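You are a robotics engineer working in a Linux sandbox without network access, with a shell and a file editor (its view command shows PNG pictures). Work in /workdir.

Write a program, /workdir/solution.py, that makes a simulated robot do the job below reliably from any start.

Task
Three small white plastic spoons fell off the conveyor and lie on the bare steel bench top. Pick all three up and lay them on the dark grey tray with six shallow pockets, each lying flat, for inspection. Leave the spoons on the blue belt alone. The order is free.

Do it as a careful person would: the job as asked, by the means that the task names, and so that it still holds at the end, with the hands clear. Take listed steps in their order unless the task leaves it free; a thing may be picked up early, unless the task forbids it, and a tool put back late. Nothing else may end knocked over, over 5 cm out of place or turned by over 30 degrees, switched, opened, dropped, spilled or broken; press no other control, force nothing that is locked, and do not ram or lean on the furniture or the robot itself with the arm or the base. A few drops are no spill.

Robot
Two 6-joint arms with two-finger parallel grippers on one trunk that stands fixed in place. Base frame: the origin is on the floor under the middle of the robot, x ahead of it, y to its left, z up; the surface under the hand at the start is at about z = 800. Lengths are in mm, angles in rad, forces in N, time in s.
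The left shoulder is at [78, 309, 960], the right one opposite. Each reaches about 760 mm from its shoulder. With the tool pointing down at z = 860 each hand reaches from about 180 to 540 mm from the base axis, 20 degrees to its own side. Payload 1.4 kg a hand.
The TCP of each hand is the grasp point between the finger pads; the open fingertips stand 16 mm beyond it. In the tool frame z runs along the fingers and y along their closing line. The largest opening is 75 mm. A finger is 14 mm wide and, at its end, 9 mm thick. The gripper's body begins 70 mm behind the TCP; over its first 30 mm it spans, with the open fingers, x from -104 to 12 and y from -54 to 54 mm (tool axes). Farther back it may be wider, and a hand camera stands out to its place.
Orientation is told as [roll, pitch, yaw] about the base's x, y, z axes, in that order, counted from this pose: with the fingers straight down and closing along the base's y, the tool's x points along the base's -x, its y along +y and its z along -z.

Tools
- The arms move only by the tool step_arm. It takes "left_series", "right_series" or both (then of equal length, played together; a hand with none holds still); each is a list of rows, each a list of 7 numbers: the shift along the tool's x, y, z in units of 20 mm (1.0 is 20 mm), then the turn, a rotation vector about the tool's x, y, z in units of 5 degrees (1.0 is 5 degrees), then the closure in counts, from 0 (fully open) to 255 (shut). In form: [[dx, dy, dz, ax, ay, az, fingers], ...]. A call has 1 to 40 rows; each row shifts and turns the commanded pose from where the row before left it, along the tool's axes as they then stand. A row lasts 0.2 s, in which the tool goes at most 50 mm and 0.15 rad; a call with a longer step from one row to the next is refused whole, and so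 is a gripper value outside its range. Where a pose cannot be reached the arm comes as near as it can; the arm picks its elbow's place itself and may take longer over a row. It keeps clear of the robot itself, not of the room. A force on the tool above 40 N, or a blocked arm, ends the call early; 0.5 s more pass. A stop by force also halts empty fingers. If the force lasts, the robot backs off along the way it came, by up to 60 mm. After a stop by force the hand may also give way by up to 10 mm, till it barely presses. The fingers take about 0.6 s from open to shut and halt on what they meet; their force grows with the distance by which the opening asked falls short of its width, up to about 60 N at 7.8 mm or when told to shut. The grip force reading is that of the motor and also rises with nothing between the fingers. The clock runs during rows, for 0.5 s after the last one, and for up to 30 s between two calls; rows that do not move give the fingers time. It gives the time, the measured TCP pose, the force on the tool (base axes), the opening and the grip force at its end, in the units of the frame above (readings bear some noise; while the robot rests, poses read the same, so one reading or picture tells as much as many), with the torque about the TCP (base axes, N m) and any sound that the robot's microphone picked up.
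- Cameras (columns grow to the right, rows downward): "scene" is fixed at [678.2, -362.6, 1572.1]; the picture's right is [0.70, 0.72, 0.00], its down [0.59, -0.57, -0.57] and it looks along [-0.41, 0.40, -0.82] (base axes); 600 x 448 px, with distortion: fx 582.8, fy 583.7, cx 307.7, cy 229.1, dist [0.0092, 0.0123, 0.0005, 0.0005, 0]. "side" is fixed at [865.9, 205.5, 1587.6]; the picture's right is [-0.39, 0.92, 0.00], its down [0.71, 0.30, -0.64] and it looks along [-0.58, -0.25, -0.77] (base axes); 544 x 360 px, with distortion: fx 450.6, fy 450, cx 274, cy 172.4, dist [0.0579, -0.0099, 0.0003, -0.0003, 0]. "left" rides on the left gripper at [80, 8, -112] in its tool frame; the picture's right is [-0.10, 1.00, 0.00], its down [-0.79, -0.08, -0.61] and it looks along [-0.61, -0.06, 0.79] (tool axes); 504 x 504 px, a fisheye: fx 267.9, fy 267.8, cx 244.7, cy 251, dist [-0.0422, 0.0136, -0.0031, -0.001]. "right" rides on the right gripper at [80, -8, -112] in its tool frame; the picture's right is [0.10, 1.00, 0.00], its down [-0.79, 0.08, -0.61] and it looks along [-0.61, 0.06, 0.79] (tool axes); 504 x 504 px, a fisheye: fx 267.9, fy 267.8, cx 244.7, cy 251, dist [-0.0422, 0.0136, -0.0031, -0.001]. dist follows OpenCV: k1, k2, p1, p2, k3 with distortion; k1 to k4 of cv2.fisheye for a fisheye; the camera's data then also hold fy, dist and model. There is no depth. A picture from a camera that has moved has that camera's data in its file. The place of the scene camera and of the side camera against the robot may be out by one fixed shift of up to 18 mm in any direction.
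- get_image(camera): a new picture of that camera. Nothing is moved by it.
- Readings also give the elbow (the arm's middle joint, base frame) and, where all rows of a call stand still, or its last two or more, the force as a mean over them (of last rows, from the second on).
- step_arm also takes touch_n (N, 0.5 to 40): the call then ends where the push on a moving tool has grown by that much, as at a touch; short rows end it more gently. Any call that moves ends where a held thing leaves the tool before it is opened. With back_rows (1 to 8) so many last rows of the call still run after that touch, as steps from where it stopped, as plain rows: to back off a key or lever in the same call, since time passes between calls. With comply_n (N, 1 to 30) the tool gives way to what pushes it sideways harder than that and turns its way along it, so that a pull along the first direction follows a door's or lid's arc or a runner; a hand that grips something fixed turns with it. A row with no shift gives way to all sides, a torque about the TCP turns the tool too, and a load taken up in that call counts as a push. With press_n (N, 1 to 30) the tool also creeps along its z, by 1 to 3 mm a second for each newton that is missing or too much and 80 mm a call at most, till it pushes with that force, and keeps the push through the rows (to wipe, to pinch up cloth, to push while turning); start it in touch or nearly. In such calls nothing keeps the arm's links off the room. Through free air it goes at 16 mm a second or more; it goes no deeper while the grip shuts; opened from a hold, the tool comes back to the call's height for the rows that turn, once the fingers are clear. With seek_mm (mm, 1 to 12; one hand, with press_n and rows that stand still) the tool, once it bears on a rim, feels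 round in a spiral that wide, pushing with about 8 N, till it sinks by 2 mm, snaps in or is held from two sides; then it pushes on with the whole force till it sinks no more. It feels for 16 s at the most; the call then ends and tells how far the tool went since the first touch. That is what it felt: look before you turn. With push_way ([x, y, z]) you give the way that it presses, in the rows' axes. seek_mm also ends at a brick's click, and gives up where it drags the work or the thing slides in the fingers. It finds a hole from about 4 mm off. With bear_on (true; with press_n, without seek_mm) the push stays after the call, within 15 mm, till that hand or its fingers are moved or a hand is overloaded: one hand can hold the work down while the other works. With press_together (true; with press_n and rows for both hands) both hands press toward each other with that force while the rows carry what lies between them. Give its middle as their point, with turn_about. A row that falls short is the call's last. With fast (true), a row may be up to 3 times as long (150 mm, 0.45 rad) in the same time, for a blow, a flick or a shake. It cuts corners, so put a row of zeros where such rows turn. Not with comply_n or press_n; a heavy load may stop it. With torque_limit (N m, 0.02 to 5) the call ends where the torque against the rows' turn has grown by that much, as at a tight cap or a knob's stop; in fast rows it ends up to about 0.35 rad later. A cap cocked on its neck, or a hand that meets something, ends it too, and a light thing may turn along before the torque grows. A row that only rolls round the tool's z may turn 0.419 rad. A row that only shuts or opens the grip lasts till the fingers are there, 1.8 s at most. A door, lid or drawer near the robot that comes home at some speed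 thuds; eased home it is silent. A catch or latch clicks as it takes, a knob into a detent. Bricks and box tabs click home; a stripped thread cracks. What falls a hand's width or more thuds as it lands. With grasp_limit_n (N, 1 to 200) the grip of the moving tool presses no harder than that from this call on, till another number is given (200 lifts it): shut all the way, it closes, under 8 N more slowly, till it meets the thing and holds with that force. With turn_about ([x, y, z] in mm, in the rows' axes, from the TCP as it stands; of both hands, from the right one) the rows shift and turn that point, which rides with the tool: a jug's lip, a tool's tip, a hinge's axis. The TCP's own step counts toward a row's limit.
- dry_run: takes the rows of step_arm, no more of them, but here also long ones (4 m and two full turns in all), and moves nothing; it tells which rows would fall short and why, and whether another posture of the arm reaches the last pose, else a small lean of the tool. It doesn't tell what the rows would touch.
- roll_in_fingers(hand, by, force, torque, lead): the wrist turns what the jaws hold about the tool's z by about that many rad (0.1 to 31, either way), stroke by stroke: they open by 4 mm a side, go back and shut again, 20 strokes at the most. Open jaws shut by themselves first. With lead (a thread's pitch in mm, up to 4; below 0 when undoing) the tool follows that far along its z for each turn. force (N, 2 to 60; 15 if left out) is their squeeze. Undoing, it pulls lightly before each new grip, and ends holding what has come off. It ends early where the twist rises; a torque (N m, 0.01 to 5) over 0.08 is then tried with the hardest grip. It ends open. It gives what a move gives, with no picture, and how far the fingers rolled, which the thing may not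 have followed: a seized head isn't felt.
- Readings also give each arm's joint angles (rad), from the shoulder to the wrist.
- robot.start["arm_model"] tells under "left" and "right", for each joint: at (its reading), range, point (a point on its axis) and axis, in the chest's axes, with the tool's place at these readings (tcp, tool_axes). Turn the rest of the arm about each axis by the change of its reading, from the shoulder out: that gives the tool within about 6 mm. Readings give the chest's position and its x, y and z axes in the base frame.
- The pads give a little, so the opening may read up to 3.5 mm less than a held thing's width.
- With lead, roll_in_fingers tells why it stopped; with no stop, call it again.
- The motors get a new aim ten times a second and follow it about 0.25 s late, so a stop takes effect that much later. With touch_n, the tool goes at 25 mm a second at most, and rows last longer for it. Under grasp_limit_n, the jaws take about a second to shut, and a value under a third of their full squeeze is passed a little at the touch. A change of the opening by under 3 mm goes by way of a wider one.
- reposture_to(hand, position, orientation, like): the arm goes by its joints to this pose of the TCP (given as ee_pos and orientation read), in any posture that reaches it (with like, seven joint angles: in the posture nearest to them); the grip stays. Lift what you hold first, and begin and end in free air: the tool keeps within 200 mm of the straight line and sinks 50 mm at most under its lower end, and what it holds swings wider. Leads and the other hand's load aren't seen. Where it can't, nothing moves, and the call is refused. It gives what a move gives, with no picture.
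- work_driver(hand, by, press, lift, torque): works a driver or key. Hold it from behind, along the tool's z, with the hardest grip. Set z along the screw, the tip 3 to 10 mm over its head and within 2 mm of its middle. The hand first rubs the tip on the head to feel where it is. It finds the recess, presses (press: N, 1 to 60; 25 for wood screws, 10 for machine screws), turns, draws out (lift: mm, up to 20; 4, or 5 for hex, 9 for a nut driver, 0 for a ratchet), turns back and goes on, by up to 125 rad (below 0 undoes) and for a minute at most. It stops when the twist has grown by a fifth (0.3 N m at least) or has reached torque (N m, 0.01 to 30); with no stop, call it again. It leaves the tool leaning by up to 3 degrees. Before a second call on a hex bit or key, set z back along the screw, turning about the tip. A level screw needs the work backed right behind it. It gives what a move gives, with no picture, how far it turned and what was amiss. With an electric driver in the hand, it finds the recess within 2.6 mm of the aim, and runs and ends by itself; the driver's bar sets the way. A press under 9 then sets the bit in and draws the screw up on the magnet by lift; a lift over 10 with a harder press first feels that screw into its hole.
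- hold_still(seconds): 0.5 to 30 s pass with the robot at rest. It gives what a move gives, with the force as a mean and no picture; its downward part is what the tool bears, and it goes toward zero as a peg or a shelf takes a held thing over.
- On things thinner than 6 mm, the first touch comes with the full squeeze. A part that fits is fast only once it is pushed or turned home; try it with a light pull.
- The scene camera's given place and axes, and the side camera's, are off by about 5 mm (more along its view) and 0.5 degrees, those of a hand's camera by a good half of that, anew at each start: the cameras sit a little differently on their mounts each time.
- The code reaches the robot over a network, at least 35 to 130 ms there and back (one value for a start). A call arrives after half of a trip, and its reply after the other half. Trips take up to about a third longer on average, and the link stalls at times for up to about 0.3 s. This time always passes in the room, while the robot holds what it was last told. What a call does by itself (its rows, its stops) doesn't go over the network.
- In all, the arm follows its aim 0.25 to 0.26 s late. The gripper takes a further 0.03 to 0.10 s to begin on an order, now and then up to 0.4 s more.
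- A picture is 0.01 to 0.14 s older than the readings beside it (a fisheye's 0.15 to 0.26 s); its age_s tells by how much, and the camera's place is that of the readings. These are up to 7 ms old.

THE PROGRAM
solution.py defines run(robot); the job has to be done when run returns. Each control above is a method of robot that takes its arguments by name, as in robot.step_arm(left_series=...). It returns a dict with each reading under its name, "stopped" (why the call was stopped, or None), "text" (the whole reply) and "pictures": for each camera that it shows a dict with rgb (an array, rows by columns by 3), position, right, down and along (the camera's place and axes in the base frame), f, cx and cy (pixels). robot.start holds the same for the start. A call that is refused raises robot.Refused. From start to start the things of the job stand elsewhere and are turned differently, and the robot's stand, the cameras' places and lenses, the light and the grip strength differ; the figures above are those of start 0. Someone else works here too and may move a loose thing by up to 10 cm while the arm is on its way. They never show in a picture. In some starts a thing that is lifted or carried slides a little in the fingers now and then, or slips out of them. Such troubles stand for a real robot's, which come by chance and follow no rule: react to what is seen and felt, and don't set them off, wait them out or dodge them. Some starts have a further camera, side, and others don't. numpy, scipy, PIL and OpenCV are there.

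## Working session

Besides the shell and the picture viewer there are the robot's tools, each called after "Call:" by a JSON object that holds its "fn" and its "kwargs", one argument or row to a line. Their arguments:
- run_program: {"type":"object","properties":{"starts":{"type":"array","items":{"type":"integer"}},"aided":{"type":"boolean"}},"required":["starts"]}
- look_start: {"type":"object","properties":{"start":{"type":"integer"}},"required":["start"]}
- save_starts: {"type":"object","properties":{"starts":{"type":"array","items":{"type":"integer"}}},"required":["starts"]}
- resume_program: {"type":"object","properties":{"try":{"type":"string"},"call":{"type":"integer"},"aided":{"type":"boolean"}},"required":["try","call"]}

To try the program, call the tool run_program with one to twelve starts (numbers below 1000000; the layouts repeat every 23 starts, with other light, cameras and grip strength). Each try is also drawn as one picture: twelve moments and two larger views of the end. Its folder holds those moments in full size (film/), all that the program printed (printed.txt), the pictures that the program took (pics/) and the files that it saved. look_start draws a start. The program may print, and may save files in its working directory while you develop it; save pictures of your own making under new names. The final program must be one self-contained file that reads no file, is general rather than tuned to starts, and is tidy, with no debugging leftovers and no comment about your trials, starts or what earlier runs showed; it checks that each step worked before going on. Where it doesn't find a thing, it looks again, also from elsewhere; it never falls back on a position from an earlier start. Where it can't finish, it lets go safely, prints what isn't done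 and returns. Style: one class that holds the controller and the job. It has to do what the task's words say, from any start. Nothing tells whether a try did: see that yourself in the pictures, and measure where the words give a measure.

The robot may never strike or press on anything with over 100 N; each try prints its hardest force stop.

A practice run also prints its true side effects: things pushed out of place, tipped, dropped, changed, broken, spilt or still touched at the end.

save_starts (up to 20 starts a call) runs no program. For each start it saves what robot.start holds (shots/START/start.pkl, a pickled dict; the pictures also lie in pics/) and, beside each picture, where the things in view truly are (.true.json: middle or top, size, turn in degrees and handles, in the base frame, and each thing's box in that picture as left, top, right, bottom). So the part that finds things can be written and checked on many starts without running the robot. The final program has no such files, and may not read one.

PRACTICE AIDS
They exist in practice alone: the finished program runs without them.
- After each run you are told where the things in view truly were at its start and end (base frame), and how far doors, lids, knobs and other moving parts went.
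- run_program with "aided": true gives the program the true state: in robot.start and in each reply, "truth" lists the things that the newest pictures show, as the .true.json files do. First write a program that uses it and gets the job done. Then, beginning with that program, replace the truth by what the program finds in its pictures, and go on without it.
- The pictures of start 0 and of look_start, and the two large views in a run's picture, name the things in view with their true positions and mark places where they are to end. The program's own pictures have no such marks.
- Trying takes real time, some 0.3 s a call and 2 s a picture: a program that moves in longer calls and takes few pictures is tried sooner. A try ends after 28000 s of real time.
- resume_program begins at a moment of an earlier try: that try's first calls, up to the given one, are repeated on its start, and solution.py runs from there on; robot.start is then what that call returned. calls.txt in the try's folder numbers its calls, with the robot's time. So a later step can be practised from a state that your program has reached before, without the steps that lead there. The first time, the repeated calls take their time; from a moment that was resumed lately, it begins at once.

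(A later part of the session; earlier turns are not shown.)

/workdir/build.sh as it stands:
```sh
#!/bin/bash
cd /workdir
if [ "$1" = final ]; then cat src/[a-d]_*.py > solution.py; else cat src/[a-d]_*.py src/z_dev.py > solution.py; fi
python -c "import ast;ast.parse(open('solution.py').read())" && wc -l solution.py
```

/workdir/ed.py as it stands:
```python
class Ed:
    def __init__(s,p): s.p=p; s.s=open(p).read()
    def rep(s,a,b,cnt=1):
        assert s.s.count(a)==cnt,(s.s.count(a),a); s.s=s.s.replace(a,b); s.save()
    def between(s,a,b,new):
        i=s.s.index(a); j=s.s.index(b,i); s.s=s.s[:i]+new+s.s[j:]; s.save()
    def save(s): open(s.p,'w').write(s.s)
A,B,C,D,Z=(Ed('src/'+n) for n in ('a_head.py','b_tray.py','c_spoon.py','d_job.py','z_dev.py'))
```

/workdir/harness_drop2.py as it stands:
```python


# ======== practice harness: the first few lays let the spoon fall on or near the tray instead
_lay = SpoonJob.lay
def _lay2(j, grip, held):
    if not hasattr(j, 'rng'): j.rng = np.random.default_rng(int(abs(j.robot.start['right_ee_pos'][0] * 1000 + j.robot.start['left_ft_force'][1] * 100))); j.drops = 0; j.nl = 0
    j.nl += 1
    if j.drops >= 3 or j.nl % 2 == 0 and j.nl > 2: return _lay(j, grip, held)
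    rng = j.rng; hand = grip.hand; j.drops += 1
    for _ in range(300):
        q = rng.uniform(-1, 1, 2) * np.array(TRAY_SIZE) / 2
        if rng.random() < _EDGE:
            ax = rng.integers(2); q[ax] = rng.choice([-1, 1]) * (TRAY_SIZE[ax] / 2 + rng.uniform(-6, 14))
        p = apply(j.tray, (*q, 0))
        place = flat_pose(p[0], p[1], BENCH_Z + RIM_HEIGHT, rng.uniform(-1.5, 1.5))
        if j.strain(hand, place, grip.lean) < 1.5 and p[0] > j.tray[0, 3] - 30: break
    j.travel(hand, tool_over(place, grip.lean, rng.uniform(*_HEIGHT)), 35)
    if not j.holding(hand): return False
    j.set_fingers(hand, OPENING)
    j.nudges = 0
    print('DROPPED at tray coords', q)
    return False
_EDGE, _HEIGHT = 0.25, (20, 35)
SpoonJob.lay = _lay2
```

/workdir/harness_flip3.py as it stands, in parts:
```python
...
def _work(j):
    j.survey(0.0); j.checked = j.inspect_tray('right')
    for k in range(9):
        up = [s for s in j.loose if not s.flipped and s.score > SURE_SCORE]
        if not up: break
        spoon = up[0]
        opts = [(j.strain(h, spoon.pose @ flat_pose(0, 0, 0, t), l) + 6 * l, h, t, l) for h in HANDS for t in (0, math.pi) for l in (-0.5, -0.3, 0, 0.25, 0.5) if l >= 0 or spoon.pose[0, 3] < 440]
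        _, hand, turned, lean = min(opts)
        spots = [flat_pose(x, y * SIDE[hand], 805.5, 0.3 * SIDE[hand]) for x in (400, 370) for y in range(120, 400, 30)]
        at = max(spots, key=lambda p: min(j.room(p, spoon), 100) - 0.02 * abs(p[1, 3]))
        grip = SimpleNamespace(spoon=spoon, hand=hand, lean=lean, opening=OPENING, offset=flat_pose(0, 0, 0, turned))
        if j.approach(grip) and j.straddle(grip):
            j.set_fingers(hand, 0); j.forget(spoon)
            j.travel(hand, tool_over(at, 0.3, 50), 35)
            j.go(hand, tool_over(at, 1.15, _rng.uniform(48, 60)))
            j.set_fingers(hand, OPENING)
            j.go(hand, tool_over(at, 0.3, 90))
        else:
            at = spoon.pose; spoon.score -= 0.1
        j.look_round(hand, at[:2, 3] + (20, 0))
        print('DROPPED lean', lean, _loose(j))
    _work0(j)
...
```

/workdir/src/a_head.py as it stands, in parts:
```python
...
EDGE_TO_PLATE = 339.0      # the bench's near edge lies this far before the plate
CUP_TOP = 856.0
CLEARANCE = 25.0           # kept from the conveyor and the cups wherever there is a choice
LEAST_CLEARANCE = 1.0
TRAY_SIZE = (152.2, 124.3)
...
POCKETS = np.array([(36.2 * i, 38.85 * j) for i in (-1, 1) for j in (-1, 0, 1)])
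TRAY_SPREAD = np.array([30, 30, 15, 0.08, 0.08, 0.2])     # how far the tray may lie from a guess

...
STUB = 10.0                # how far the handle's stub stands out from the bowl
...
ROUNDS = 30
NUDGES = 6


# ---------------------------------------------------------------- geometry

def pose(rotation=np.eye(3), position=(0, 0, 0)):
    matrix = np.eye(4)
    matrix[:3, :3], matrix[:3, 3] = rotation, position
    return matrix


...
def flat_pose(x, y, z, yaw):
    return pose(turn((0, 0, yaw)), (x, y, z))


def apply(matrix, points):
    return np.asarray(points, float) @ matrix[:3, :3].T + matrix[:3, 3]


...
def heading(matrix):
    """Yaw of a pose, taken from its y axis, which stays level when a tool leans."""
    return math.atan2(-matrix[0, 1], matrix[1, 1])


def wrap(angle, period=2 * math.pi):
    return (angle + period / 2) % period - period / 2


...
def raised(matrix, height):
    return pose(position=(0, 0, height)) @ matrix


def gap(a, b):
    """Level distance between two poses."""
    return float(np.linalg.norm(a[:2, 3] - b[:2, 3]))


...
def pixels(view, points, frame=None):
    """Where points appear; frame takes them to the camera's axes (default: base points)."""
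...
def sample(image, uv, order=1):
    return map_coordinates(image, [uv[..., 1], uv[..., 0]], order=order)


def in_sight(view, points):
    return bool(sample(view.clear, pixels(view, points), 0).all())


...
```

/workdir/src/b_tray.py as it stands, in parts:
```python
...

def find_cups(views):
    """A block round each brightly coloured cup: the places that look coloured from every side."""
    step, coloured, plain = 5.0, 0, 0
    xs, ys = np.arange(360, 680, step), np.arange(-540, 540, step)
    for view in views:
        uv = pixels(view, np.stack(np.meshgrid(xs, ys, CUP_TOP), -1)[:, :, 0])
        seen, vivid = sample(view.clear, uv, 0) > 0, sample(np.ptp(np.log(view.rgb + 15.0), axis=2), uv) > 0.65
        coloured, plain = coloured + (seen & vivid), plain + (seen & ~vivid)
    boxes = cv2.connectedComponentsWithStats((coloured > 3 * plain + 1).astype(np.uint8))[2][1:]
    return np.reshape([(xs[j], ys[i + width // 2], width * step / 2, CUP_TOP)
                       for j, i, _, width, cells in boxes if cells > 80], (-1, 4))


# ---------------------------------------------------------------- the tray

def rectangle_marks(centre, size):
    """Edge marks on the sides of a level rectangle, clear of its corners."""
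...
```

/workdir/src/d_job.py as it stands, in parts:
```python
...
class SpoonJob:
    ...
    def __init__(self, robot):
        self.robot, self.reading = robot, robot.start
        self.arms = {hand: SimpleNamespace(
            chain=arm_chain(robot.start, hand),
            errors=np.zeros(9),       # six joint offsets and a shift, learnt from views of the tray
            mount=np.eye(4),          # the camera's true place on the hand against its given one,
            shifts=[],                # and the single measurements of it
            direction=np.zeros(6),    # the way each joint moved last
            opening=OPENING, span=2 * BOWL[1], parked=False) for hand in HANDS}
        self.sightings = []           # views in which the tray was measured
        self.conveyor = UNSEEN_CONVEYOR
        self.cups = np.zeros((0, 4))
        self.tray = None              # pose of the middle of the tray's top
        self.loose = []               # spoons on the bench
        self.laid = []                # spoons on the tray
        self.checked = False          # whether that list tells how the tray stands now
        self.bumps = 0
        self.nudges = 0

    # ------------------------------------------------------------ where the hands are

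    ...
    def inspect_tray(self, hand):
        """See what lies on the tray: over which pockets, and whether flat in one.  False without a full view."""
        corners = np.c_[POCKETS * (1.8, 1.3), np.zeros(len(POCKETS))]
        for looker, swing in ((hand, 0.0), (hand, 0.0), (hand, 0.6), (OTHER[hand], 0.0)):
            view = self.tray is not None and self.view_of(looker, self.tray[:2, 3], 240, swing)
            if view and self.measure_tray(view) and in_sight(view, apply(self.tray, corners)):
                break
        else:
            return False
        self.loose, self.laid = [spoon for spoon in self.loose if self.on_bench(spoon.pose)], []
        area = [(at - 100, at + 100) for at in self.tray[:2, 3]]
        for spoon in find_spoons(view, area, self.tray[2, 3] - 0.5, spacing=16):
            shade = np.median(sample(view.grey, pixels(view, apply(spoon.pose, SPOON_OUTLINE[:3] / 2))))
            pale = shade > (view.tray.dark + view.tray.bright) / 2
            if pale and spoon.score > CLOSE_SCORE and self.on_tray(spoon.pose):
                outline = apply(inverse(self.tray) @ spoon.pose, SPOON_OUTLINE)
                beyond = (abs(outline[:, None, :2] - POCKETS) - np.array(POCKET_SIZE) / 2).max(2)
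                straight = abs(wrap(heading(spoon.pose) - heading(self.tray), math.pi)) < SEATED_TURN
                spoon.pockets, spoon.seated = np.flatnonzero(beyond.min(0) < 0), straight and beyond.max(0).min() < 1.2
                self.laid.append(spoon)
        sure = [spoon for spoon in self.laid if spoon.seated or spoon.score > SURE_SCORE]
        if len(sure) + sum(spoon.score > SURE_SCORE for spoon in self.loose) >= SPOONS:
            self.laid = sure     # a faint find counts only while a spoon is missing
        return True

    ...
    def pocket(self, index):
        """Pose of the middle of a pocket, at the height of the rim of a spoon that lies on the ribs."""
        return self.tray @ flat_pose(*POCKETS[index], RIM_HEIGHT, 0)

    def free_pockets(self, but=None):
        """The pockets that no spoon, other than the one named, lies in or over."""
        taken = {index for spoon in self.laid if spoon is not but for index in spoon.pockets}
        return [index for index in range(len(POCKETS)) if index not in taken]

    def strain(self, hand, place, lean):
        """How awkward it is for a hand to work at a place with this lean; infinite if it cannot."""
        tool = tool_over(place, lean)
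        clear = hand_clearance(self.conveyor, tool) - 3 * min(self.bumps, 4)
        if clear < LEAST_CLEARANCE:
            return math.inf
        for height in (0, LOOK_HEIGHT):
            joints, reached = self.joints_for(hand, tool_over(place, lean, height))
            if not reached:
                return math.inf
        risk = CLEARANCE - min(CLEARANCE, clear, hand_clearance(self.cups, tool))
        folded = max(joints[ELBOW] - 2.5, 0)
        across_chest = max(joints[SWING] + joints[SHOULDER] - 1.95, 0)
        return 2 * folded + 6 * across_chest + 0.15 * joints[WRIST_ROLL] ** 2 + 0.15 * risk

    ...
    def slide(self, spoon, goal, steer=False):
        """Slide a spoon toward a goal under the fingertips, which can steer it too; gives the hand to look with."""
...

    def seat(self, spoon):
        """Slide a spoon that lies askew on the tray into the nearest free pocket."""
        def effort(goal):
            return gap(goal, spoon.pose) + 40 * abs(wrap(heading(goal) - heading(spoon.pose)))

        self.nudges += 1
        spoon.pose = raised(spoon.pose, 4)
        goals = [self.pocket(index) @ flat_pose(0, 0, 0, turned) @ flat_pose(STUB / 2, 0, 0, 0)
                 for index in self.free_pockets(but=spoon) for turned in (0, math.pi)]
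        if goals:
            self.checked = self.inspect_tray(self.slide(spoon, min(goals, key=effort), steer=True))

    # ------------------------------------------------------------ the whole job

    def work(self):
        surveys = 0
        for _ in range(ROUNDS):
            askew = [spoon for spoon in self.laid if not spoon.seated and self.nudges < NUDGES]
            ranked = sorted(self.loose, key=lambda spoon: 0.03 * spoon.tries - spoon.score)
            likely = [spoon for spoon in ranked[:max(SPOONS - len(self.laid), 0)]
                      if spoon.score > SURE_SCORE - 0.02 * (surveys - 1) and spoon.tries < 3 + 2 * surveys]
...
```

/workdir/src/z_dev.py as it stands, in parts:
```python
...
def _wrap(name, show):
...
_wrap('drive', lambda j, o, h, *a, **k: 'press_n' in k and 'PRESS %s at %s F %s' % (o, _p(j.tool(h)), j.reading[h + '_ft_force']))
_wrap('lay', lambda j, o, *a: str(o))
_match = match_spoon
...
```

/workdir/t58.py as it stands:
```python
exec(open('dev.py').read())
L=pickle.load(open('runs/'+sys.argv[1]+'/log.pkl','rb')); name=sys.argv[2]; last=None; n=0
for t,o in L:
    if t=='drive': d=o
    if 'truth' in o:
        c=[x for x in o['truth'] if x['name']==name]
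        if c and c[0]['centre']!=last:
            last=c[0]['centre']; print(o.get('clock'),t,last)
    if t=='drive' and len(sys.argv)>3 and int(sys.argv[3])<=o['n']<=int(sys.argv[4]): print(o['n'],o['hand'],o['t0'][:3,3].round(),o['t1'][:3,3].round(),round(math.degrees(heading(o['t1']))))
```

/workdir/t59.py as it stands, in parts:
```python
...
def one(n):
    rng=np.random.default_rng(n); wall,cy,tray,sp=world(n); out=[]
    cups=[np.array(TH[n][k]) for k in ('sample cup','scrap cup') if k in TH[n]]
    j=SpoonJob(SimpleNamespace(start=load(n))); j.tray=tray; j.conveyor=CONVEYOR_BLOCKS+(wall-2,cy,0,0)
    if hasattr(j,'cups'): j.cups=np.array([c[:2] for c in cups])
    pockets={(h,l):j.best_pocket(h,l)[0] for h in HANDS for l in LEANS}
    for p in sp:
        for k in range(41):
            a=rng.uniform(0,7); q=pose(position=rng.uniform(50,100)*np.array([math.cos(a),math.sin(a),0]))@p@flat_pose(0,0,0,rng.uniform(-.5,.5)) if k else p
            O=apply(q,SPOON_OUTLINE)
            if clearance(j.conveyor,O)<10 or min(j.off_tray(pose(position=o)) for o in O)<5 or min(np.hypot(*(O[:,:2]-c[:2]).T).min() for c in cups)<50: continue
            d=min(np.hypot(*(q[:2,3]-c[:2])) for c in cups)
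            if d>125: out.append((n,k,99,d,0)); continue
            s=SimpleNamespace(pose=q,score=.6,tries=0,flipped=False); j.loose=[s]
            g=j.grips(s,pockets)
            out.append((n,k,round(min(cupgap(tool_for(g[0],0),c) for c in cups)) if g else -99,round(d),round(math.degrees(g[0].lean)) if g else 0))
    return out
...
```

View /workdir/v/a.png

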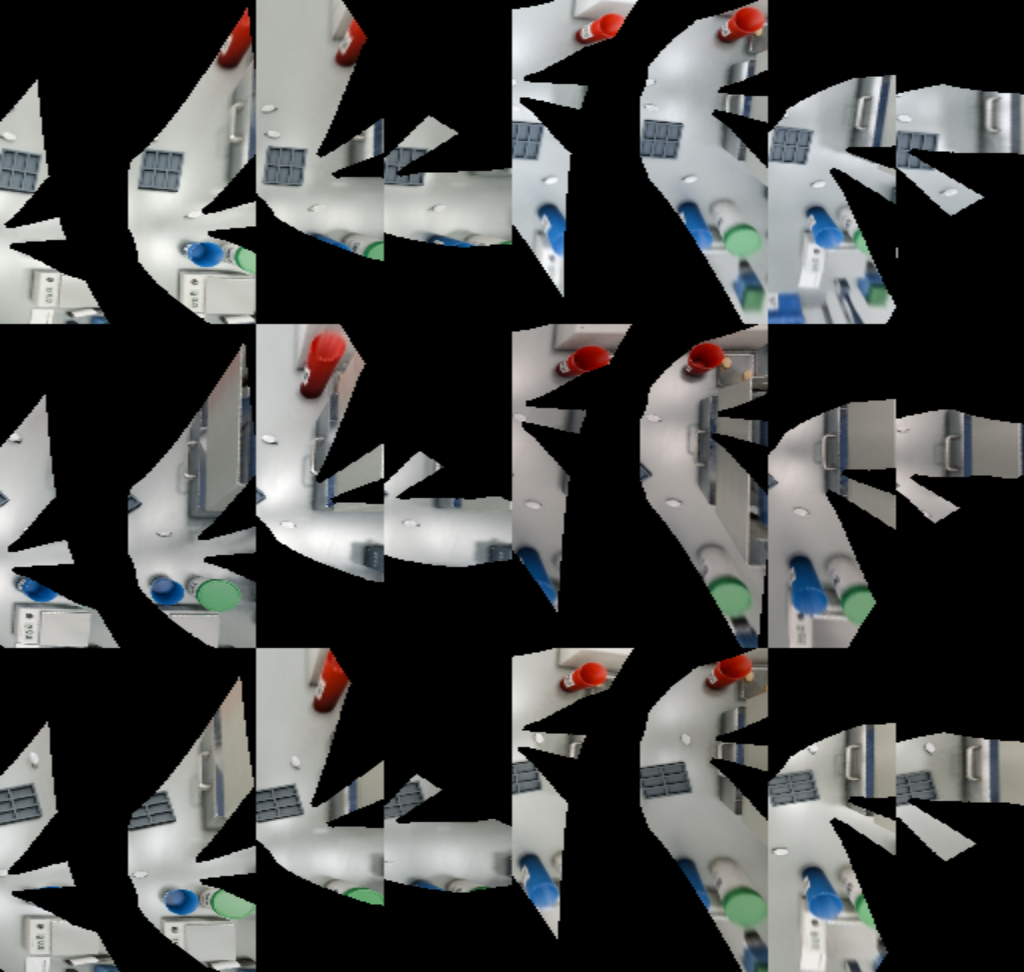

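```bash
cd /workdir; python - <<'E'
from ed import *
B.between('def find_cups(views):','\n\n# ---------------------------------------------------------------- the tray','''def find_cups(views):
    """A block round each brightly coloured cup, whose mouth looks coloured from every side."""
    step, votes = 5.0, 0
    xs, ys = np.arange(360, 680, step), np.arange(-540, 540, step)
    for view in views:
        uv = pixels(view, np.stack(np.meshgrid(xs, ys, CUP_TOP), -1)[:, :, 0])
        coloured = sample(np.ptp(np.log(view.rgb + 15.0), axis=2), uv) > 0.5
        votes = votes + sample(view.clear, uv, 0) * np.where(coloured, 1, -1)
    _, _, patches, middles = cv2.connectedComponentsWithStats((votes > 1).astype(np.uint8))
    middles = middles[1:][patches[1:, cv2.CC_STAT_AREA] > 80] * step + (xs[0], ys[0])
    return np.reshape([(x - CUP_RADIUS, y, CUP_RADIUS, CUP_TOP) for x, y in middles], (-1, 4))
''')
A.rep('CUP_TOP = 856.0\n','CUP_RADIUS, CUP_TOP = 42.0, 856.0\n')
A.rep('''NUDGES = 6
''','''NUDGES = 6
NUDGE_LENGTH = 22.0        # a spoon that catches on a rib drags the tray along,
MOST_DRAG = 38.0           # which may add up to this at the most
''')
D.between('    def seat(self, spoon):','    # ------------------------------------------------------------ the whole job','''    def seat(self, spoon):
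        """Nudge a spoon that lies askew on the tray toward a free pocket, unless that puts the tray at risk."""
        def effort(goal):
            return gap(goal, spoon.pose) + 40 * abs(wrap(heading(goal) - heading(spoon.pose)))

        self.nudges += 1
        spoon.pose, before = raised(spoon.pose, 4), self.tray
        edge = self.conveyor[0, 0] - EDGE_TO_PLATE
        goals = [self.pocket(index) @ flat_pose(0, 0, 0, turned) @ flat_pose(STUB / 2, 0, 0, 0)
                 for index in self.free_pockets(but=spoon) for turned in (0, math.pi)]
        for goal in sorted(goals, key=effort):
            way = (goal - spoon.pose)[:3, 3]
            step = way * NUDGE_LENGTH / max(np.linalg.norm(way), NUDGE_LENGTH)
            supported = min(spoon.pose[0, 3], self.tray[0, 3] - 10) + min(step[0], 0) > edge + 20
            if supported and self.drag + np.linalg.norm(step) < MOST_DRAG:
                self.checked = self.inspect_tray(self.slide(spoon, pose(position=step - way) @ goal, steer=True))
                self.drag += np.linalg.norm(apply(self.tray - before, TRAY_CORNERS), axis=1).max()
                return

''')
D.rep('''        self.nudges = 0
''','''        self.nudges = 0
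        self.drag = 0.0               # how far the nudges have moved the tray
''')
D.rep('''        corners = np.c_[POCKETS * (1.8, 1.3), np.zeros(len(POCKETS))]
''','')
D.rep("in_sight(view, apply(self.tray, corners))","in_sight(view, apply(self.tray, 0.85 * TRAY_OUTLINE))")
D.rep("TRAY_CORNERS","TRAY_OUTLINE")
A.rep('''TRAY_SPREAD =''','''TRAY_OUTLINE = np.array([(i * TRAY_SIZE[0] / 2, j * TRAY_SIZE[1] / 2, 0) for i in (-1, 1) for j in (-1, 0, 1)])
TRAY_SPREAD =''')
Z.rep("_wrap('lay',","_wrap('seat', lambda j, o, *a: 'drag %.1f nudges %d' % (j.drag, j.nudges))\n_wrap('lay',")
E
sed -i 's/ opening=OPENING,//' harness_flip3.py; grep -n "grip = " harness_*.py | cut -c1-200; python - <<'E'
print(36.2*1.8/76.1, 38.85*1.3/62.15)
E
sed -i 's/j.cups=np.array(\[c\[:2\] for c in cups\])/j.cups=np.array([(c[0]-42,c[1],42,856) for c in cups])/' t59.py; python t59.py
```

```text
harness_drop.py:19:        grip = j.plan(1)
harness_flip.py:21:        grip = SimpleNamespace(spoon=spoon, hand=hand, lean=lean, opening=OPENING, offset=flat_pose(0, 0, 0, turned))
harness_flip.py:40:        grip = SimpleNamespace(spoon=spoon, hand=hand, lean=lean, opening=opening, offset=flat_pose(x, 0, 0, turned))
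harness_flip3.py:16:        grip = SimpleNamespace(spoon=spoon, hand=hand, lean=lean, offset=flat_pose(0, 0, 0, turned))
0.8562417871222078 0.8126307320997587
2480 near 76 gap<3 9 gap<-5 4 none 0
starts [(16, 0, 31, 101, 30)]
[(0, 16, 1, 69, 7), (7, 16, -5, 71, 7), (7, 20, -6, 71, 7), (7, 34, 2, 71, 20), (10, 24, -6, 86, 0), (11, 13, -8, 68, 0), (11, 34, -3, 74, 0), (11, 39, 1, 72, 0), (16, 26, -6, 63, 25)]
```

```bash
cd /workdir; python - <<'E'
from ed import *
D.rep('+ 0.15 * risk','+ 0.008 * risk ** 2')
E
python t59.py; for o in "0 0" "-15 5"; do python t40.py $o > /tmp/o_${o// /_}.txt & done; wait; cut -c1-170 /tmp/o_0_0.txt; grep -E 'RELAY|NONE' /tmp/o_-15_5.txt | cut -c1-200
```

```text
2480 near 76 gap<3 7 gap<-5 2 none 0
starts [(16, 0, 31, 101, 30)]
[(0, 16, 1, 69, 7), (7, 16, -5, 71, 7), (7, 20, -6, 71, 7), (11, 13, -1, 68, 30), (11, 34, -3, 74, 0), (11, 39, 2, 72, 25), (16, 26, -6, 63, 25)]
0 | l(543,150) L14 T-0 c0.8 cl49 >3 cl192 | r(377,-264) L0 T180 c0.1 cl157 >0 cl204 | r(397,-157) L0 T-0 c0.3 cl138 >4 cl159
1 | r(398,-184) L14 T180 c1.1 cl103 >5 cl95 | r(289,-182) L20 T180 c1.4 cl226 >4 cl102 | l(304,37) L0 T-0 c0.2 cl217 >3 cl76
2 | r(467,-162) L0 T180 c2.9 cl26 >5 cl76 | r(345,-210) L7 T-0 c0.8 cl100 >4 cl79 | l(431,173) L0 T-0 c0.2 cl33 >3 cl68
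3 | r(332,-270) L0 T180 c0.2 cl137 >2 cl68 | l(274,56) L0 T-0 c0.1 cl185 >0 cl77 | r(267,-317) L0 T-0 c0.0 cl177 >1 cl72
4 | l(239,74) L0 T180 c0.2 cl202 >0 cl132 | r(387,-174) L0 T180 c0.1 cl57 >2 cl134 | r(348,-317) L0 T180 c0.1 cl92 >1 cl133
5 | r(432,-94) L0 T-0 c0.2 cl53 >5 cl100 | l(465,235) L0 T180 c0.2 cl49 >3 cl95 | l(297,9) L0 T180 c0.2 cl190 >4 cl97
6 | r(493,-82) L7 T180 c0.6 cl47 >5 cl277 | r(417,-157) L0 T180 c0.2 cl67 >4 cl238 | l(377,164) L0 T180 c0.1 cl114 >2 cl279
7 | l(388,197) L7 T-0 c0.6 cl122 >2 cl106 | r(281,-76) L0 T180 c0.2 cl253 >3 cl43 | r(479,-241) L0 T180 c0.2 cl35 >4 cl34
8 | r(470,-62) L0 T-0 c3.2 cl25 >2 cl250 | l(411,86) L0 T180 c0.4 cl52 >1 cl233 | r(339,-263) L0 T180 c0.4 cl125 >0 cl174
9 | r(457,-261) L0 T-0 c0.2 cl95 >5 cl252 | l(395,233) L0 T180 c0.2 cl163 >4 cl216 | r(393,-319) L0 T-0 c0.2 cl158 >3 cl174
10 | r(343,-233) L0 T-0 c0.3 cl196 >2 cl95 | r(358,-73) L0 T-0 c0.4 cl187 >5 cl167 | l(424,241) L0 T-0 c0.3 cl131 >0 cl84
11 | r(323,-262) L0 T-0 c0.4 cl193 >5 cl185 | r(326,-153) L0 T-0 c0.2 cl157 >4 cl151 | l(415,225) L0 T-0 c0.2 cl98 >3 cl88
12 | l(505,177) L0 T-0 c0.2 cl40 >5 cl83 | r(324,-101) L0 T-0 c0.1 cl172 >3 cl85 | r(373,-225) L0 T180 c0.2 cl110 >0 cl158
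13 | l(316,286) L0 T180 c0.3 cl222 >0 cl92 | r(343,-205) L0 T-0 c0.2 cl157 >2 cl122 | r(282,-124) L0 T180 c0.2 cl208 >1 cl107
14 | r(527,-97) L20 T-0 c1.6 cl58 >3 cl170 | l(338,206) L0 T180 c0.3 cl202 >2 cl161 | r(392,-235) L0 T-0 c0.2 cl144 >4 cl121
15 | r(465,-194) L7 T-0 c0.8 cl27 >2 cl139 | r(332,-206) L0 T180 c0.3 cl150 >1 cl105 | l(337,111) L0 T-0 c0.2 cl145 >3 cl128
16 | l(532,225) L25 T-0 c1.6 cl136 >2 cl120 | r(335,-133) L0 T180 c0.4 cl203 >0 cl69 | r(429,-293) L0 T180 c0.3 cl128 >1 cl73
17 | r(270,-301) L0 T180 c0.2 cl212 >5 cl171 | l(348,140) L0 T180 c0.1 cl114 >2 cl219 | r(286,-177) L0 T180 c0.1 cl195 >4 cl133
18 | r(502,-139) L30 T-0 c1.8 cl29 >3 cl124 | l(401,225) L0 T180 c0.2 cl160 >5 cl58 | r(358,-241) L0 T180 c0.2 cl149 >4 cl65
19 | r(408,-48) L0 T-0 c0.4 cl133 >0 cl125 | r(345,-242) L7 T180 c0.7 cl153 >1 cl130 | l(425,179) L0 T-0 c0.2 cl114 >5 cl44
20 | r(491,-191) L20 T-0 c1.3 cl23 >2 cl106 | l(568,137) L20 T180 c1.2 cl43 >0 cl104 | r(360,-281) L0 T180 c0.3 cl122 >5 cl145
21 | r(492,-250) L20 T-0 c1.1 cl32 >0 cl232 | l(359,168) L0 T180 c0.5 cl172 >1 cl195 | r(386,-270) L0 T-0 c0.1 cl98 >2 cl153
22 | l(461,127) L30 T180 c1.6 cl28 >0 cl128 | r(321,-257) L0 T180 c0.3 cl112 >5 cl213 | r(394,-226) L0 T180 c0.3 cl38 >4 cl189
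```

```bash
cd /workdir; ./build.sh && cat harness_drop2.py >> solution.py
```

```text
1369 solution.py
```

Call:
{"fn": "run_program", "kwargs": {
  "starts": [6,7,8,11,17],
  "aided": true
}}

```text
start 6: the program ran to its end; ended at 614 s after 366 calls; force stops 0; side effects: none; picture: runs/035_start6/film.png
truly, at the start (base frame, mm): plastic spoon middle [382.0, 164.0, 803.0], turned -175.0 degrees; sample tray middle [305.0, 14.0, 805.0], turned 89.0 degrees; plastic spoon middle [493.0, -77.0, 803.0], turned -93.0 degrees; plastic spoon middle [421.0, -160.0, 803.0], turned 141.0 degrees; tare key middle [536.0, 457.0, 836.0], slid to -0.0 (shut 0.0, open 2.0); sample cup middle [549.0, 350.0, 828.0], turned -90.0 degrees; bench scale middle [604.0, 500.0, 821.0], turned -90.0 degrees; catch tray middle [654.0, -121.0, 825.0], turned -90.0 degrees; batch card middle [554.0, 675.0, 801.0], turned -86.0 degrees; scrap cup middle [575.0, -435.0, 828.0], turned -90.0 degrees; measuring wheel middle [715.0, 44.0, 932.0], turned to -0.0 degrees (shut 0.0, open 360.0); tub lid middle [674.0, 355.0, 856.0], turned -90.0 degrees
truly, at the end (base frame, mm): plastic spoon middle [339.0, -40.0, 808.0], turned -91.0 degrees; sample tray middle [303.0, -2.0, 805.0], turned 88.0 degrees; plastic spoon middle [332.0, 38.0, 809.0], turned -94.0 degrees; plastic spoon middle [347.0, 21.0, 809.0], turned -96.0 degrees; sample cup middle [549.0, 350.0, 828.0], turned -90.0 degrees; tare key middle [536.0, 457.0, 836.0], slid to -0.0 (shut 0.0, open 2.0); scrap cup middle [575.0, -435.0, 828.0], turned -90.0 degrees; start button middle [572.0, -555.0, 874.0], slid to -0.0 (shut 0.0, open 4.0); bench scale middle [604.0, 500.0, 821.0],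 turned -90.0 degrees
truly, parts that move: tare key slides from 0 (shut) to 2 (open) mm: -0 at the start, -0 to -0 on the way, -0 at the end; measuring wheel turns from 0 (shut) to 360 (open) degrees: -0 at the start, -0 to -0 on the way, -0 at the end; start button slides from 0 (shut) to 4 (open) mm: -0 at the start, -0 to -0 on the way, -0 at the end; encoder arm turns from 0 (shut) to 100 (open) degrees: -0 at the start, -0 to -0 on the way, -0 at the end; speed dial turns from 0 (shut) to 120 (open) degrees: 0 at the start, 0 to 0 on the way, 0 at the end; stop button slides from 0 (shut) to 4 (open) mm: -0 at the start, -0 to -0 on the way, -0 at the end
Not done: 3 of 3 spoons lie on the tray, 1 of them flat in a pocket.

start 7: the program ran to its end; ended at 271 s after 160 calls; force stops 0; side effects: none; picture: runs/035_start7/film.png
truly, at the start (base frame, mm): plastic spoon middle [383.0, 197.0, 803.0], turned -5.0 degrees; sample tray middle [416.0, -67.0, 805.0], turned -13.0 degrees; plastic spoon middle [481.0, -236.0, 803.0], turned -109.0 degrees; plastic spoon middle [279.0, -71.0, 803.0], turned -65.0 degrees; sample cup middle [491.0, 300.0, 828.0], turned -90.0 degrees; catch tray middle [654.0, -171.0, 825.0], turned -90.0 degrees; tare key middle [478.0, 407.0, 836.0], slid to -0.0 (shut 0.0, open 2.0); tub lid middle [616.0, 305.0, 856.0], turned -90.0 degrees; measuring wheel middle [715.0, -6.0, 932.0], turned to -0.0 degrees (shut 0.0, open 360.0)
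truly, at the end (base frame, mm): plastic spoon middle [385.0, -2.0, 808.0], turned -32.0 degrees; sample tray middle [408.0, -50.0, 805.0], turned -17.0 degrees; plastic spoon middle [406.0, -101.0, 814.0], turned -121.0 degrees; plastic spoon middle [372.0, -96.0, 814.0], turned 167.0 degrees; tare key middle [478.0, 407.0, 836.0], slid to -0.0 (shut 0.0, open 2.0); sample cup middle [491.0, 300.0, 828.0], turned -90.0 degrees; bench scale middle [546.0, 450.0, 821.0], turned -90.0 degrees; tub lid middle [616.0, 305.0, 856.0], turned -90.0 degrees; batch tub middle [616.0, 305.0, 829.0], turned -90.0 degrees; batch card middle [496.0, 625.0, 801.0], turned -86.0 degrees; start button middle [572.0, -605.0, 874.0], slid to -0.0 (shut 0.0, open 4.0)
truly, parts that move: tare key slides from 0 (shut) to 2 (open) mm: -0 at the start, -0 to -0 on the way, -0 at the end; measuring wheel turns from 0 (shut) to 360 (open) degrees: -0 at the start, -0 to -0 on the way, -0 at the end; start button slides from 0 (shut) to 4 (open) mm: -0 at the start, -0 to -0 on the way, -0 at the end; encoder arm turns from 0 (shut) to 100 (open) degrees: -0 at the start, -0 to -0 on the way, -0 at the end
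Not done: 3 of 3 spoons lie on the tray, 1 of them flat in a pocket.

start 8: the program ran to its end; ended at 424 s after 278 calls; force stops 0; side effects: none; picture: runs/035_start8/film.png
truly, at the start (base frame, mm): plastic spoon middle [414.0, 90.0, 803.0], turned -123.0 degrees; sample tray middle [269.0, 64.0, 805.0], turned 77.0 degrees; plastic spoon middle [470.0, -67.0, 803.0], turned 92.0 degrees; plastic spoon middle [341.0, -268.0, 803.0], turned 109.0 degrees; tare key middle [484.0, 457.0, 836.0], slid to -0.0 (shut 0.0, open 2.0); sample cup middle [497.0, 350.0, 828.0], turned -90.0 degrees; bench scale middle [552.0, 500.0, 821.0], turned -90.0 degrees; catch tray middle [604.0, -121.0, 825.0], turned -90.0 degrees; batch card middle [502.0, 675.0, 801.0], turned -86.0 degrees; tub lid middle [622.0, 355.0, 856.0], turned -90.0 degrees; batch tub middle [622.0, 355.0, 829.0], turned -90.0 degrees; scrap cup middle [525.0, -435.0, 828.0], turned -90.0 degrees; measuring wheel middle [665.0, 44.0, 932.0], turned to -0.0 degrees (shut 0.0, open 360.0); plastic spoon middle [717.0, -109.0, 903.0], turned -125.0 degrees; encoder arm middle [681.0, 81.0, 929.0], turned to -0.0 degrees (shut 0.0, open 100.0); pre-inked stamp middle [612.0, 700.0, 838.0], turned -90.0 degrees
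truly, at the end (base frame, mm): plastic spoon middle [277.0, 103.0, 808.0], turned -100.0 degrees; sample tray middle [270.0, 63.0, 805.0], turned 77.0 degrees; plastic spoon middle [242.0, 109.0, 808.0], turned 79.0 degrees; plastic spoon middle [263.0, 34.0, 808.0], turned 96.0 degrees; sample cup middle [497.0, 350.0, 828.0], turned -90.0 degrees; tare key middle [484.0, 457.0, 836.0], slid to -0.0 (shut 0.0, open 2.0); scrap cup middle [525.0, -435.0, 828.0], turned -90.0 degrees; start button middle [522.0, -555.0, 874.0], slid to -0.0 (shut 0.0, open 4.0); bench scale middle [552.0, 500.0, 821.0], turned -90.0 degrees; tub lid middle [622.0, 355.0, 856.0], turned -90.0 degrees; batch tub middle [622.0, 355.0, 829.0], turned -90.0 degrees; stop button middle [522.0, -625.0, 874.0], slid to -0.0 (shut 0.0, open 4.0); scorched spoon middle [614.0, -456.0, 807.0], turned 86.0 degrees; speed dial middle [595.0, -555.0, 883.0], turned to 0.0 degrees (shut 0.0, open 120.0); inspection dish middle [645.0, -425.0, 808.0], turned -90.0 degrees; catch tray middle [604.0, -121.0, 825.0], turned -90.0 degrees
truly, parts that move: tare key slides from 0 (shut) to 2 (open) mm: -0 at the start, -0 to -0 on the way, -0 at the end; measuring wheel turns from 0 (shut) to 360 (open) degrees: -0 at the start, -0 to -0 on the way, -0 at the end; encoder arm turns from 0 (shut) to 100 (open) degrees: -0 at the start, -0 to -0 on the way, -0 at the end; start button slides from 0 (shut) to 4 (open) mm: -0 at the start, -0 to -0 on the way, -0 at the end; stop button slides from 0 (shut) to 4 (open) mm: -0 at the start, -0 to -0 on the way, -0 at the end; speed dial turns from 0 (shut) to 120 (open) degrees: 0 at the start, 0 to 0 on the way, 0 at the end
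Done: all three spoons lie flat in pockets of the tray.

start 11: the program ran to its end; ended at 610 s after 374 calls; force stops 3, the hardest at 40 N; side effects: none; picture: runs/035_start11/film.png
truly, at the start (base frame, mm): plastic spoon middle [410.0, 226.0, 803.0], turned -15.0 degrees; sample tray middle [398.0, 6.0, 805.0], turned 116.0 degrees; plastic spoon middle [321.0, -155.0, 803.0], turned 22.0 degrees; plastic spoon middle [322.0, -257.0, 803.0], turned -73.0 degrees; sample cup middle [490.0, 350.0, 828.0], turned -90.0 degrees; measuring wheel middle [715.0, 44.0, 932.0], turned to -0.0 degrees (shut 0.0, open 360.0); tub lid middle [615.0, 355.0, 856.0], turned -90.0 degrees; encoder arm middle [731.0, 81.0, 929.0], turned to -0.0 degrees (shut 0.0, open 100.0); tare key middle [477.0, 457.0, 836.0], slid to -0.0 (shut 0.0, open 2.0); batch tub middle [615.0, 355.0, 829.0], turned -90.0 degrees; scrap cup middle [575.0, -435.0, 828.0], turned -90.0 degrees; catch tray middle [654.0, -121.0, 825.0], turned -90.0 degrees
truly, at the end (base frame, mm): plastic spoon middle [363.0, -8.0, 811.0], turned 118.0 degrees; sample tray middle [419.0, -25.0, 805.0], turned 121.0 degrees; plastic spoon middle [465.0, -34.0, 808.0], turned -44.0 degrees; plastic spoon middle [402.0, -70.0, 808.0], turned 117.0 degrees; sample cup middle [490.0, 350.0, 828.0], turned -90.0 degrees; tare key middle [477.0, 457.0, 836.0], slid to -0.0 (shut 0.0, open 2.0); scrap cup middle [575.0, -435.0, 828.0], turned -90.0 degrees; bench scale middle [545.0, 500.0, 821.0], turned -90.0 degrees; tub lid middle [615.0, 355.0, 856.0], turned -90.0 degrees; batch tub middle [615.0, 355.0, 829.0], turned -90.0 degrees; start button middle [572.0, -555.0,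 874.0], slid to -0.0 (shut 0.0, open 4.0); stop button middle [572.0, -625.0, 874.0], slid to -0.0 (shut 0.0, open 4.0)
truly, parts that move: measuring wheel turns from 0 (shut) to 360 (open) degrees: -0 at the start, -0 to -0 on the way, -0 at the end; encoder arm turns from 0 (shut) to 100 (open) degrees: -0 at the start, -0 to -0 on the way, -0 at the end; tare key slides from 0 (shut) to 2 (open) mm: -0 at the start, -0 to -0 on the way, -0 at the end; start button slides from 0 (shut) to 4 (open) mm: -0 at the start, -0 to -0 on the way, -0 at the end; speed dial turns from 0 (shut) to 120 (open) degrees: 0 at the start, 0 to 0 on the way, 0 at the end; stop button slides from 0 (shut) to 4 (open) mm: -0 at the start, -0 to -0 on the way, -0 at the end
Done: all three spoons lie flat in pockets of the tray.

start 17: the program ran to its end; ended at 760 s after 469 calls; force stops 0; side effects: sample tray was pushed out of place; picture: runs/035_start17/film.png
truly, at the start (base frame, mm): plastic spoon middle [350.0, 135.0, 803.0], turned 110.0 degrees; sample tray middle [323.0, -30.0, 805.0], turned 73.0 degrees; plastic spoon middle [271.0, -306.0, 803.0], turned 97.0 degrees; plastic spoon middle [287.0, -172.0, 803.0], turned -98.0 degrees; sample cup middle [486.0, 300.0, 828.0], turned -90.0 degrees; scrap cup middle [525.0, -485.0, 828.0], turned -90.0 degrees; measuring wheel middle [665.0, -6.0, 932.0], turned to -0.0 degrees (shut 0.0, open 360.0); catch tray middle [604.0, -171.0, 825.0], turned -90.0 degrees; encoder arm middle [681.0, 32.0, 929.0], turned to -0.0 degrees (shut 0.0, open 100.0); start button middle [522.0, -605.0, 874.0], slid to -0.0 (shut 0.0, open 4.0); tare key middle [473.0, 407.0, 836.0], slid to -0.0 (shut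 0.0, open 2.0)
truly, at the end (base frame, mm): plastic spoon middle [386.0, -30.0, 808.0], turned -113.0 degrees; sample tray middle [373.0, -63.0, 805.0], turned 67.0 degrees; plastic spoon middle [397.0, -110.0, 808.0], turned 70.0 degrees; plastic spoon middle [353.0, -13.0, 808.0], turned -103.0 degrees; tare key middle [473.0, 407.0, 836.0], slid to -0.0 (shut 0.0, open 2.0); sample cup middle [486.0, 300.0, 828.0], turned -90.0 degrees; bench scale middle [541.0, 450.0, 821.0], turned -90.0 degrees; scrap cup middle [525.0, -485.0, 828.0], turned -90.0 degrees; tub lid middle [611.0, 305.0, 856.0], turned -90.0 degrees; batch tub middle [611.0, 305.0, 829.0], turned -90.0 degrees; start button middle [522.0, -605.0, 874.0], slid to -0.0 (shut 0.0, open 4.0); batch card middle [491.0, 625.0, 801.0], turned -86.0 degrees; catch tray middle [604.0, -171.0, 825.0], turned -90.0 degrees; scorched spoon middle [614.0, -506.0, 807.0], turned 86.0 degrees
truly, parts that move: measuring wheel turns from 0 (shut) to 360 (open) degrees: -0 at the start, -0 to -0 on the way, -0 at the end; encoder arm turns from 0 (shut) to 100 (open) degrees: -0 at the start, -0 to -0 on the way, -0 at the end; start button slides from 0 (shut) to 4 (open) mm: -0 at the start, -0 to -0 on the way, -0 at the end; tare key slides from 0 (shut) to 2 (open) mm: -0 at the start, -0 to -0 on the way, -0 at the end; pressure knob turns from 0 (shut) to 180 (open) degrees: 180 at the start, 180 to 180 on the way, 180 at the end; speed dial turns from 0 (shut) to 120 (open) degrees: 0 at the start, 0 to 0 on the way, 0 at the end
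Done: all three spoons lie flat in pockets of the tray.
```

```bash
cd /workdir; cat > tr3.sh <<'E'
#!/bin/bash
for r in "$@"; do echo == $r; grep -E 'DROPPED|\] plan|\] slide |seat|\] pick none|lay |inspect|SOUND|STOP|BUMP|survey' runs/$r/trace.txt | sed -E 's/ cpu[0-9.]+//; s/ 805.5//g; s/ -0.5 / /g; s/tilt.*//; s/\([0-9. -]+\)0.3[0-9]\/[0-9]F? ?//g; s/; the commanded.*//; s/\.[0-9]([ )])/\1/g; s/ t[0-9]+\]/]/; s/inspect_tray True//' | cut -c1-${W:-140}; done
E
chmod +x tr3.sh; ./tr3.sh 035_start17 035_start11; python t58.py 035_start17 'sample tray' | awk '{printf "%s%s%s%s; ", $1,$3,$4,$5}'
```

```text
== 035_start17
[0-41] survey [ 540. -168.] [[472.0, -473.0, 42.0], [440.0, 297.0, 42.0]] (342 141 110)0.70/0 (262 -303 97)0.73/0 (278 -178 -98)0.68/0 
[41-45]  laid  | (342 141 110)0.70/0 (262 -303 97)0.73/0 (278 -178 -98)0.68/0 
[45-45] plan right (262 -303 97) turned 180 lean 0 cost 0.24
[45-55] pick none
[59-59] plan left (342 141 110) turned 180 lean 0 cost 0.17
DROPPED at tray coords [ 24.31 -49.02]
[89-92]  laid  | (264 -304 97)0.75/1 (279 -180 -98)0.68/0 (341 -274 101)0.68/0 (393 -26 -162)0.51/0
[92-92] plan right (341 -274 101) turned 180 lean 0 cost 0.27
DROPPED at tray coords [ -3.71 -39.54]
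[121-124]  laid  | (264 -304 97)0.75/1 (279 -180 -98)0.68/0 (393 -26 -162)0.51/0
[124-124] plan right (279 -180 -98) turned 180 lean 0 cost 0.13
   STOP 145 stopped in row 7 (right hand): the held thing left the tool
[151-154]  laid  | (264 -304 97)0.75/1 (393 -26 -162)0.51/0 (258 -127 -96)0.75/0
[154-154] plan right (258 -127 -96) turned 180 lean 0 cost 0.09
[171-180] lay True
[180-184]  laid [5] | (264 -304 97)0.75/1 (393 -26 -162)0.51/0 
[184-184] plan right (264 -304 97) turned 180 lean 0 cost 0.24
[184-188] pick none
[193-193] plan none
[196-215] slide right (390 -20 171) -> (428 -21 -172)
[220-227]  laid [5] [0](-21 -37 59)FASKEW0.70 | (424 -39 -114)0.76/0
[227-243] slide right (371 -68 814 128) -> (372 -77 816 69)
[243-248]  laid [5] [0](-23 -37 57)FASKEW0.75 | (424 -39 -114)0.76/0
[227-248] seat drag 1 nudges 1
[248-266] slide right (371 -71 814 128) -> (371 -76 816 70)
[266-275]  laid [5] [0](-34 -34 23)ASKEW0.59 | (424 -39 -114)0.76/0
[248-275] seat drag 3 nudges 2
[275-299] slide right (361 -79 814 97) -> (372 -77 816 70)
[299-304]  laid [5] [0](-33 -39 22)FASKEW0.77 | (424 -39 -114)0.76/0
[275-304] seat drag 4 nudges 3
[304-322] slide right (369 -79 814 94) -> (372 -76 816 70)
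[322-330]  laid [0]F [5] | (424 -39 -114)0.76/0
[304-330] seat drag 6 nudges 4
[330-330] plan none
[333-352] slide right (423 -40 -114) -> (443 -72 -113)
[359-362]  laid [4] | (453 -59 -94)0.78/0 (392 -108 71)0.75/0F
[362-362] plan none
[365-387] slide right (451 -58 -95) -> (453 -94 -94)
[395-398]  laid [5] [0]F | (446 -103 -91)0.75/0
[398-398] plan none
[402-422] slide right (446 -105 -93) -> (446 -139 -92)
[427-430]  laid [5] [0]F | (446 -138 -92)0.77/0
[430-430] plan right (446 -138 -92) turned 180 lean 0 cost 1.36
[449-464] lay True
[464-468]  laid [4] [0]F [5] | 
== 035_start11
[0-39] survey [ 588. -124.] [[510.0, -432.0, 42.0], [443.0, 346.0, 42.0]] (407 222 -16)0.75/0 (314 -155 21)0.76/0 (311 -266 -73)0.69/0
[39-42]  laid  | (407 222 -16)0.75/0 (314 -155 21)0.76/0 (311 -266 -73)0.69/0
[42-42] plan right (311 -266 -73) turned -0 lean 0 cost 0.41
DROPPED at tray coords [-16.35  30.92]
[68-72]  laid [1 2](-18 32 -58)ASKEW0.81 | (407 222 -16)0.75/0 (314 -155 21)0.76/0 
[72-96] slide left (370 -28 814 61) -> (367 -39 816 116)
[96-101]  laid [2](-24 41 -21)ASKEW0.73 | (407 222 -16)0.75/0 (314 -155 21)0.76/0
[72-101] seat drag 11 nudges 1
[101-119] slide right (367 -40 815 96) -> (374 -47 817 117)
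[119-124]  laid [2] | (407 222 -16)0.75/0 (314 -155 21)0.76/0
[101-124] seat drag 12 nudges 2
[124-124] plan right (314 -155 21) turned -0 lean 0 cost 0.18
DROPPED at tray coords [-35.25 -46.07]
[147-147] bumped BUMP [-12.0, -8.4, -4.1] [0.46, -0.78, 0.03]
[147-147] bumped BUMP [-12.0, -8.4, -4.1] [0.46, -0.78, 0.03]
[147-147] bumped BUMP [-12.0, -8.4, -4.1] [0.46, -0.78, 0.03]
[148-148] bumped BUMP [-11.1, -7.3, -4.4] [0.51, -0.83, 0.03]
[148-148] bumped BUMP [-11.1, -7.3, -4.4] [0.51, -0.83, 0.03]
[149-149] bumped BUMP [-25.3, -16.6, -10.8] [0.98, -1.5, 0.01]
[149-149] bumped BUMP [-25.3, -16.6, -10.8] [0.98, -1.5, 0.01]
[149-149] bumped BUMP [-25.3, -16.6, -10.8] [0.98, -1.5, 0.01]
   STOP 150 stopped in row 1 (right hand): the force on the tool passed its limit at 40 N (the readings are from after the stop)
[150-150] bumped BUMP [11.3, 7.6, -0.8] [0.07, -0.11, -0.02]
[150-150] bumped BUMP [11.3, 7.6, -0.8] [0.07, -0.11, -0.02]
   STOP 155 stopped in row 1 (right hand): the force on the tool passed its limit at 40 N (the readings are from after the stop)
[155-155] bumped BUMP [7.4, 4.0, -0.4] [-0.02, -0.05, 0.03]
[155-155] bumped BUMP [7.4, 4.0, -0.4] [-0.02, -0.05, 0.03]
   STOP 160 stopped in row 3 (right hand): the force on the tool passed its limit at 40 N (the readings are from after the stop)
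[160-160] bumped BUMP [9.9, 6.3, 1.2] [-0.08, -0.03, 0.01]
[160-160] bumped BUMP [9.9, 6.3, 1.2] [-0.08, -0.03, 0.01]
[153-171]  laid [2] [0] | (407 222 -16)0.75/0
[171-171] plan left (407 222 -16) turned -0 lean 0 cost 0.16
DROPPED at tray coords [-36.38  52.22]
[202-205]  laid [2] [0] | (354 -67 22)0.50/0
[205-205] plan none
[209-234] slide right (351 -59 31) -> (375 -156 30)
[239-242]  laid [2] [0] | (349 -92 37)0.71/0
[242-242] plan right (349 -92 37) turned -0 lean 0 cost 0.22
   STOP 262 stopped in row 12 (right hand): the held thing left the tool
[260-265] lay False
[271-274]  laid [2] [0] | (317 -19 49)0.52/0F 
[274-274] plan none
[277-297] slide right (316 -14 49) -> (339 -115 49)
[303-306]  laid [2] [0] | (337 -112 48)0.74/0F 
[306-306] plan none
[309-327] slide right (339 -111 49) -> (364 -157 47)
[333-337]  laid [2] [0] | (360 -148 47)0.66/0F
[337-337] plan right (360 -148 47) turned -0 lean 0 cost 2.23 STUB
[356-369] lay True
[369-373]  laid [2] [0] [5]F | 
0.0[323.0,-30.0,805.0]; 371.6[343.0,-32.0,805.0]; 372.8[352.0,-33.0,805.0]; 374.6[353.0,-34.0,805.0]; 418.3[354.0,-34.0,805.0]; 449.9[353.0,-34.0,805.0]; 484.6[354.0,-34.0,805.0]; 559.8[370.0,-55.0,805.0]; 561.0[371.0,-57.0,805.0]; 561.9[373.0,-63.0,805.0]; 
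```

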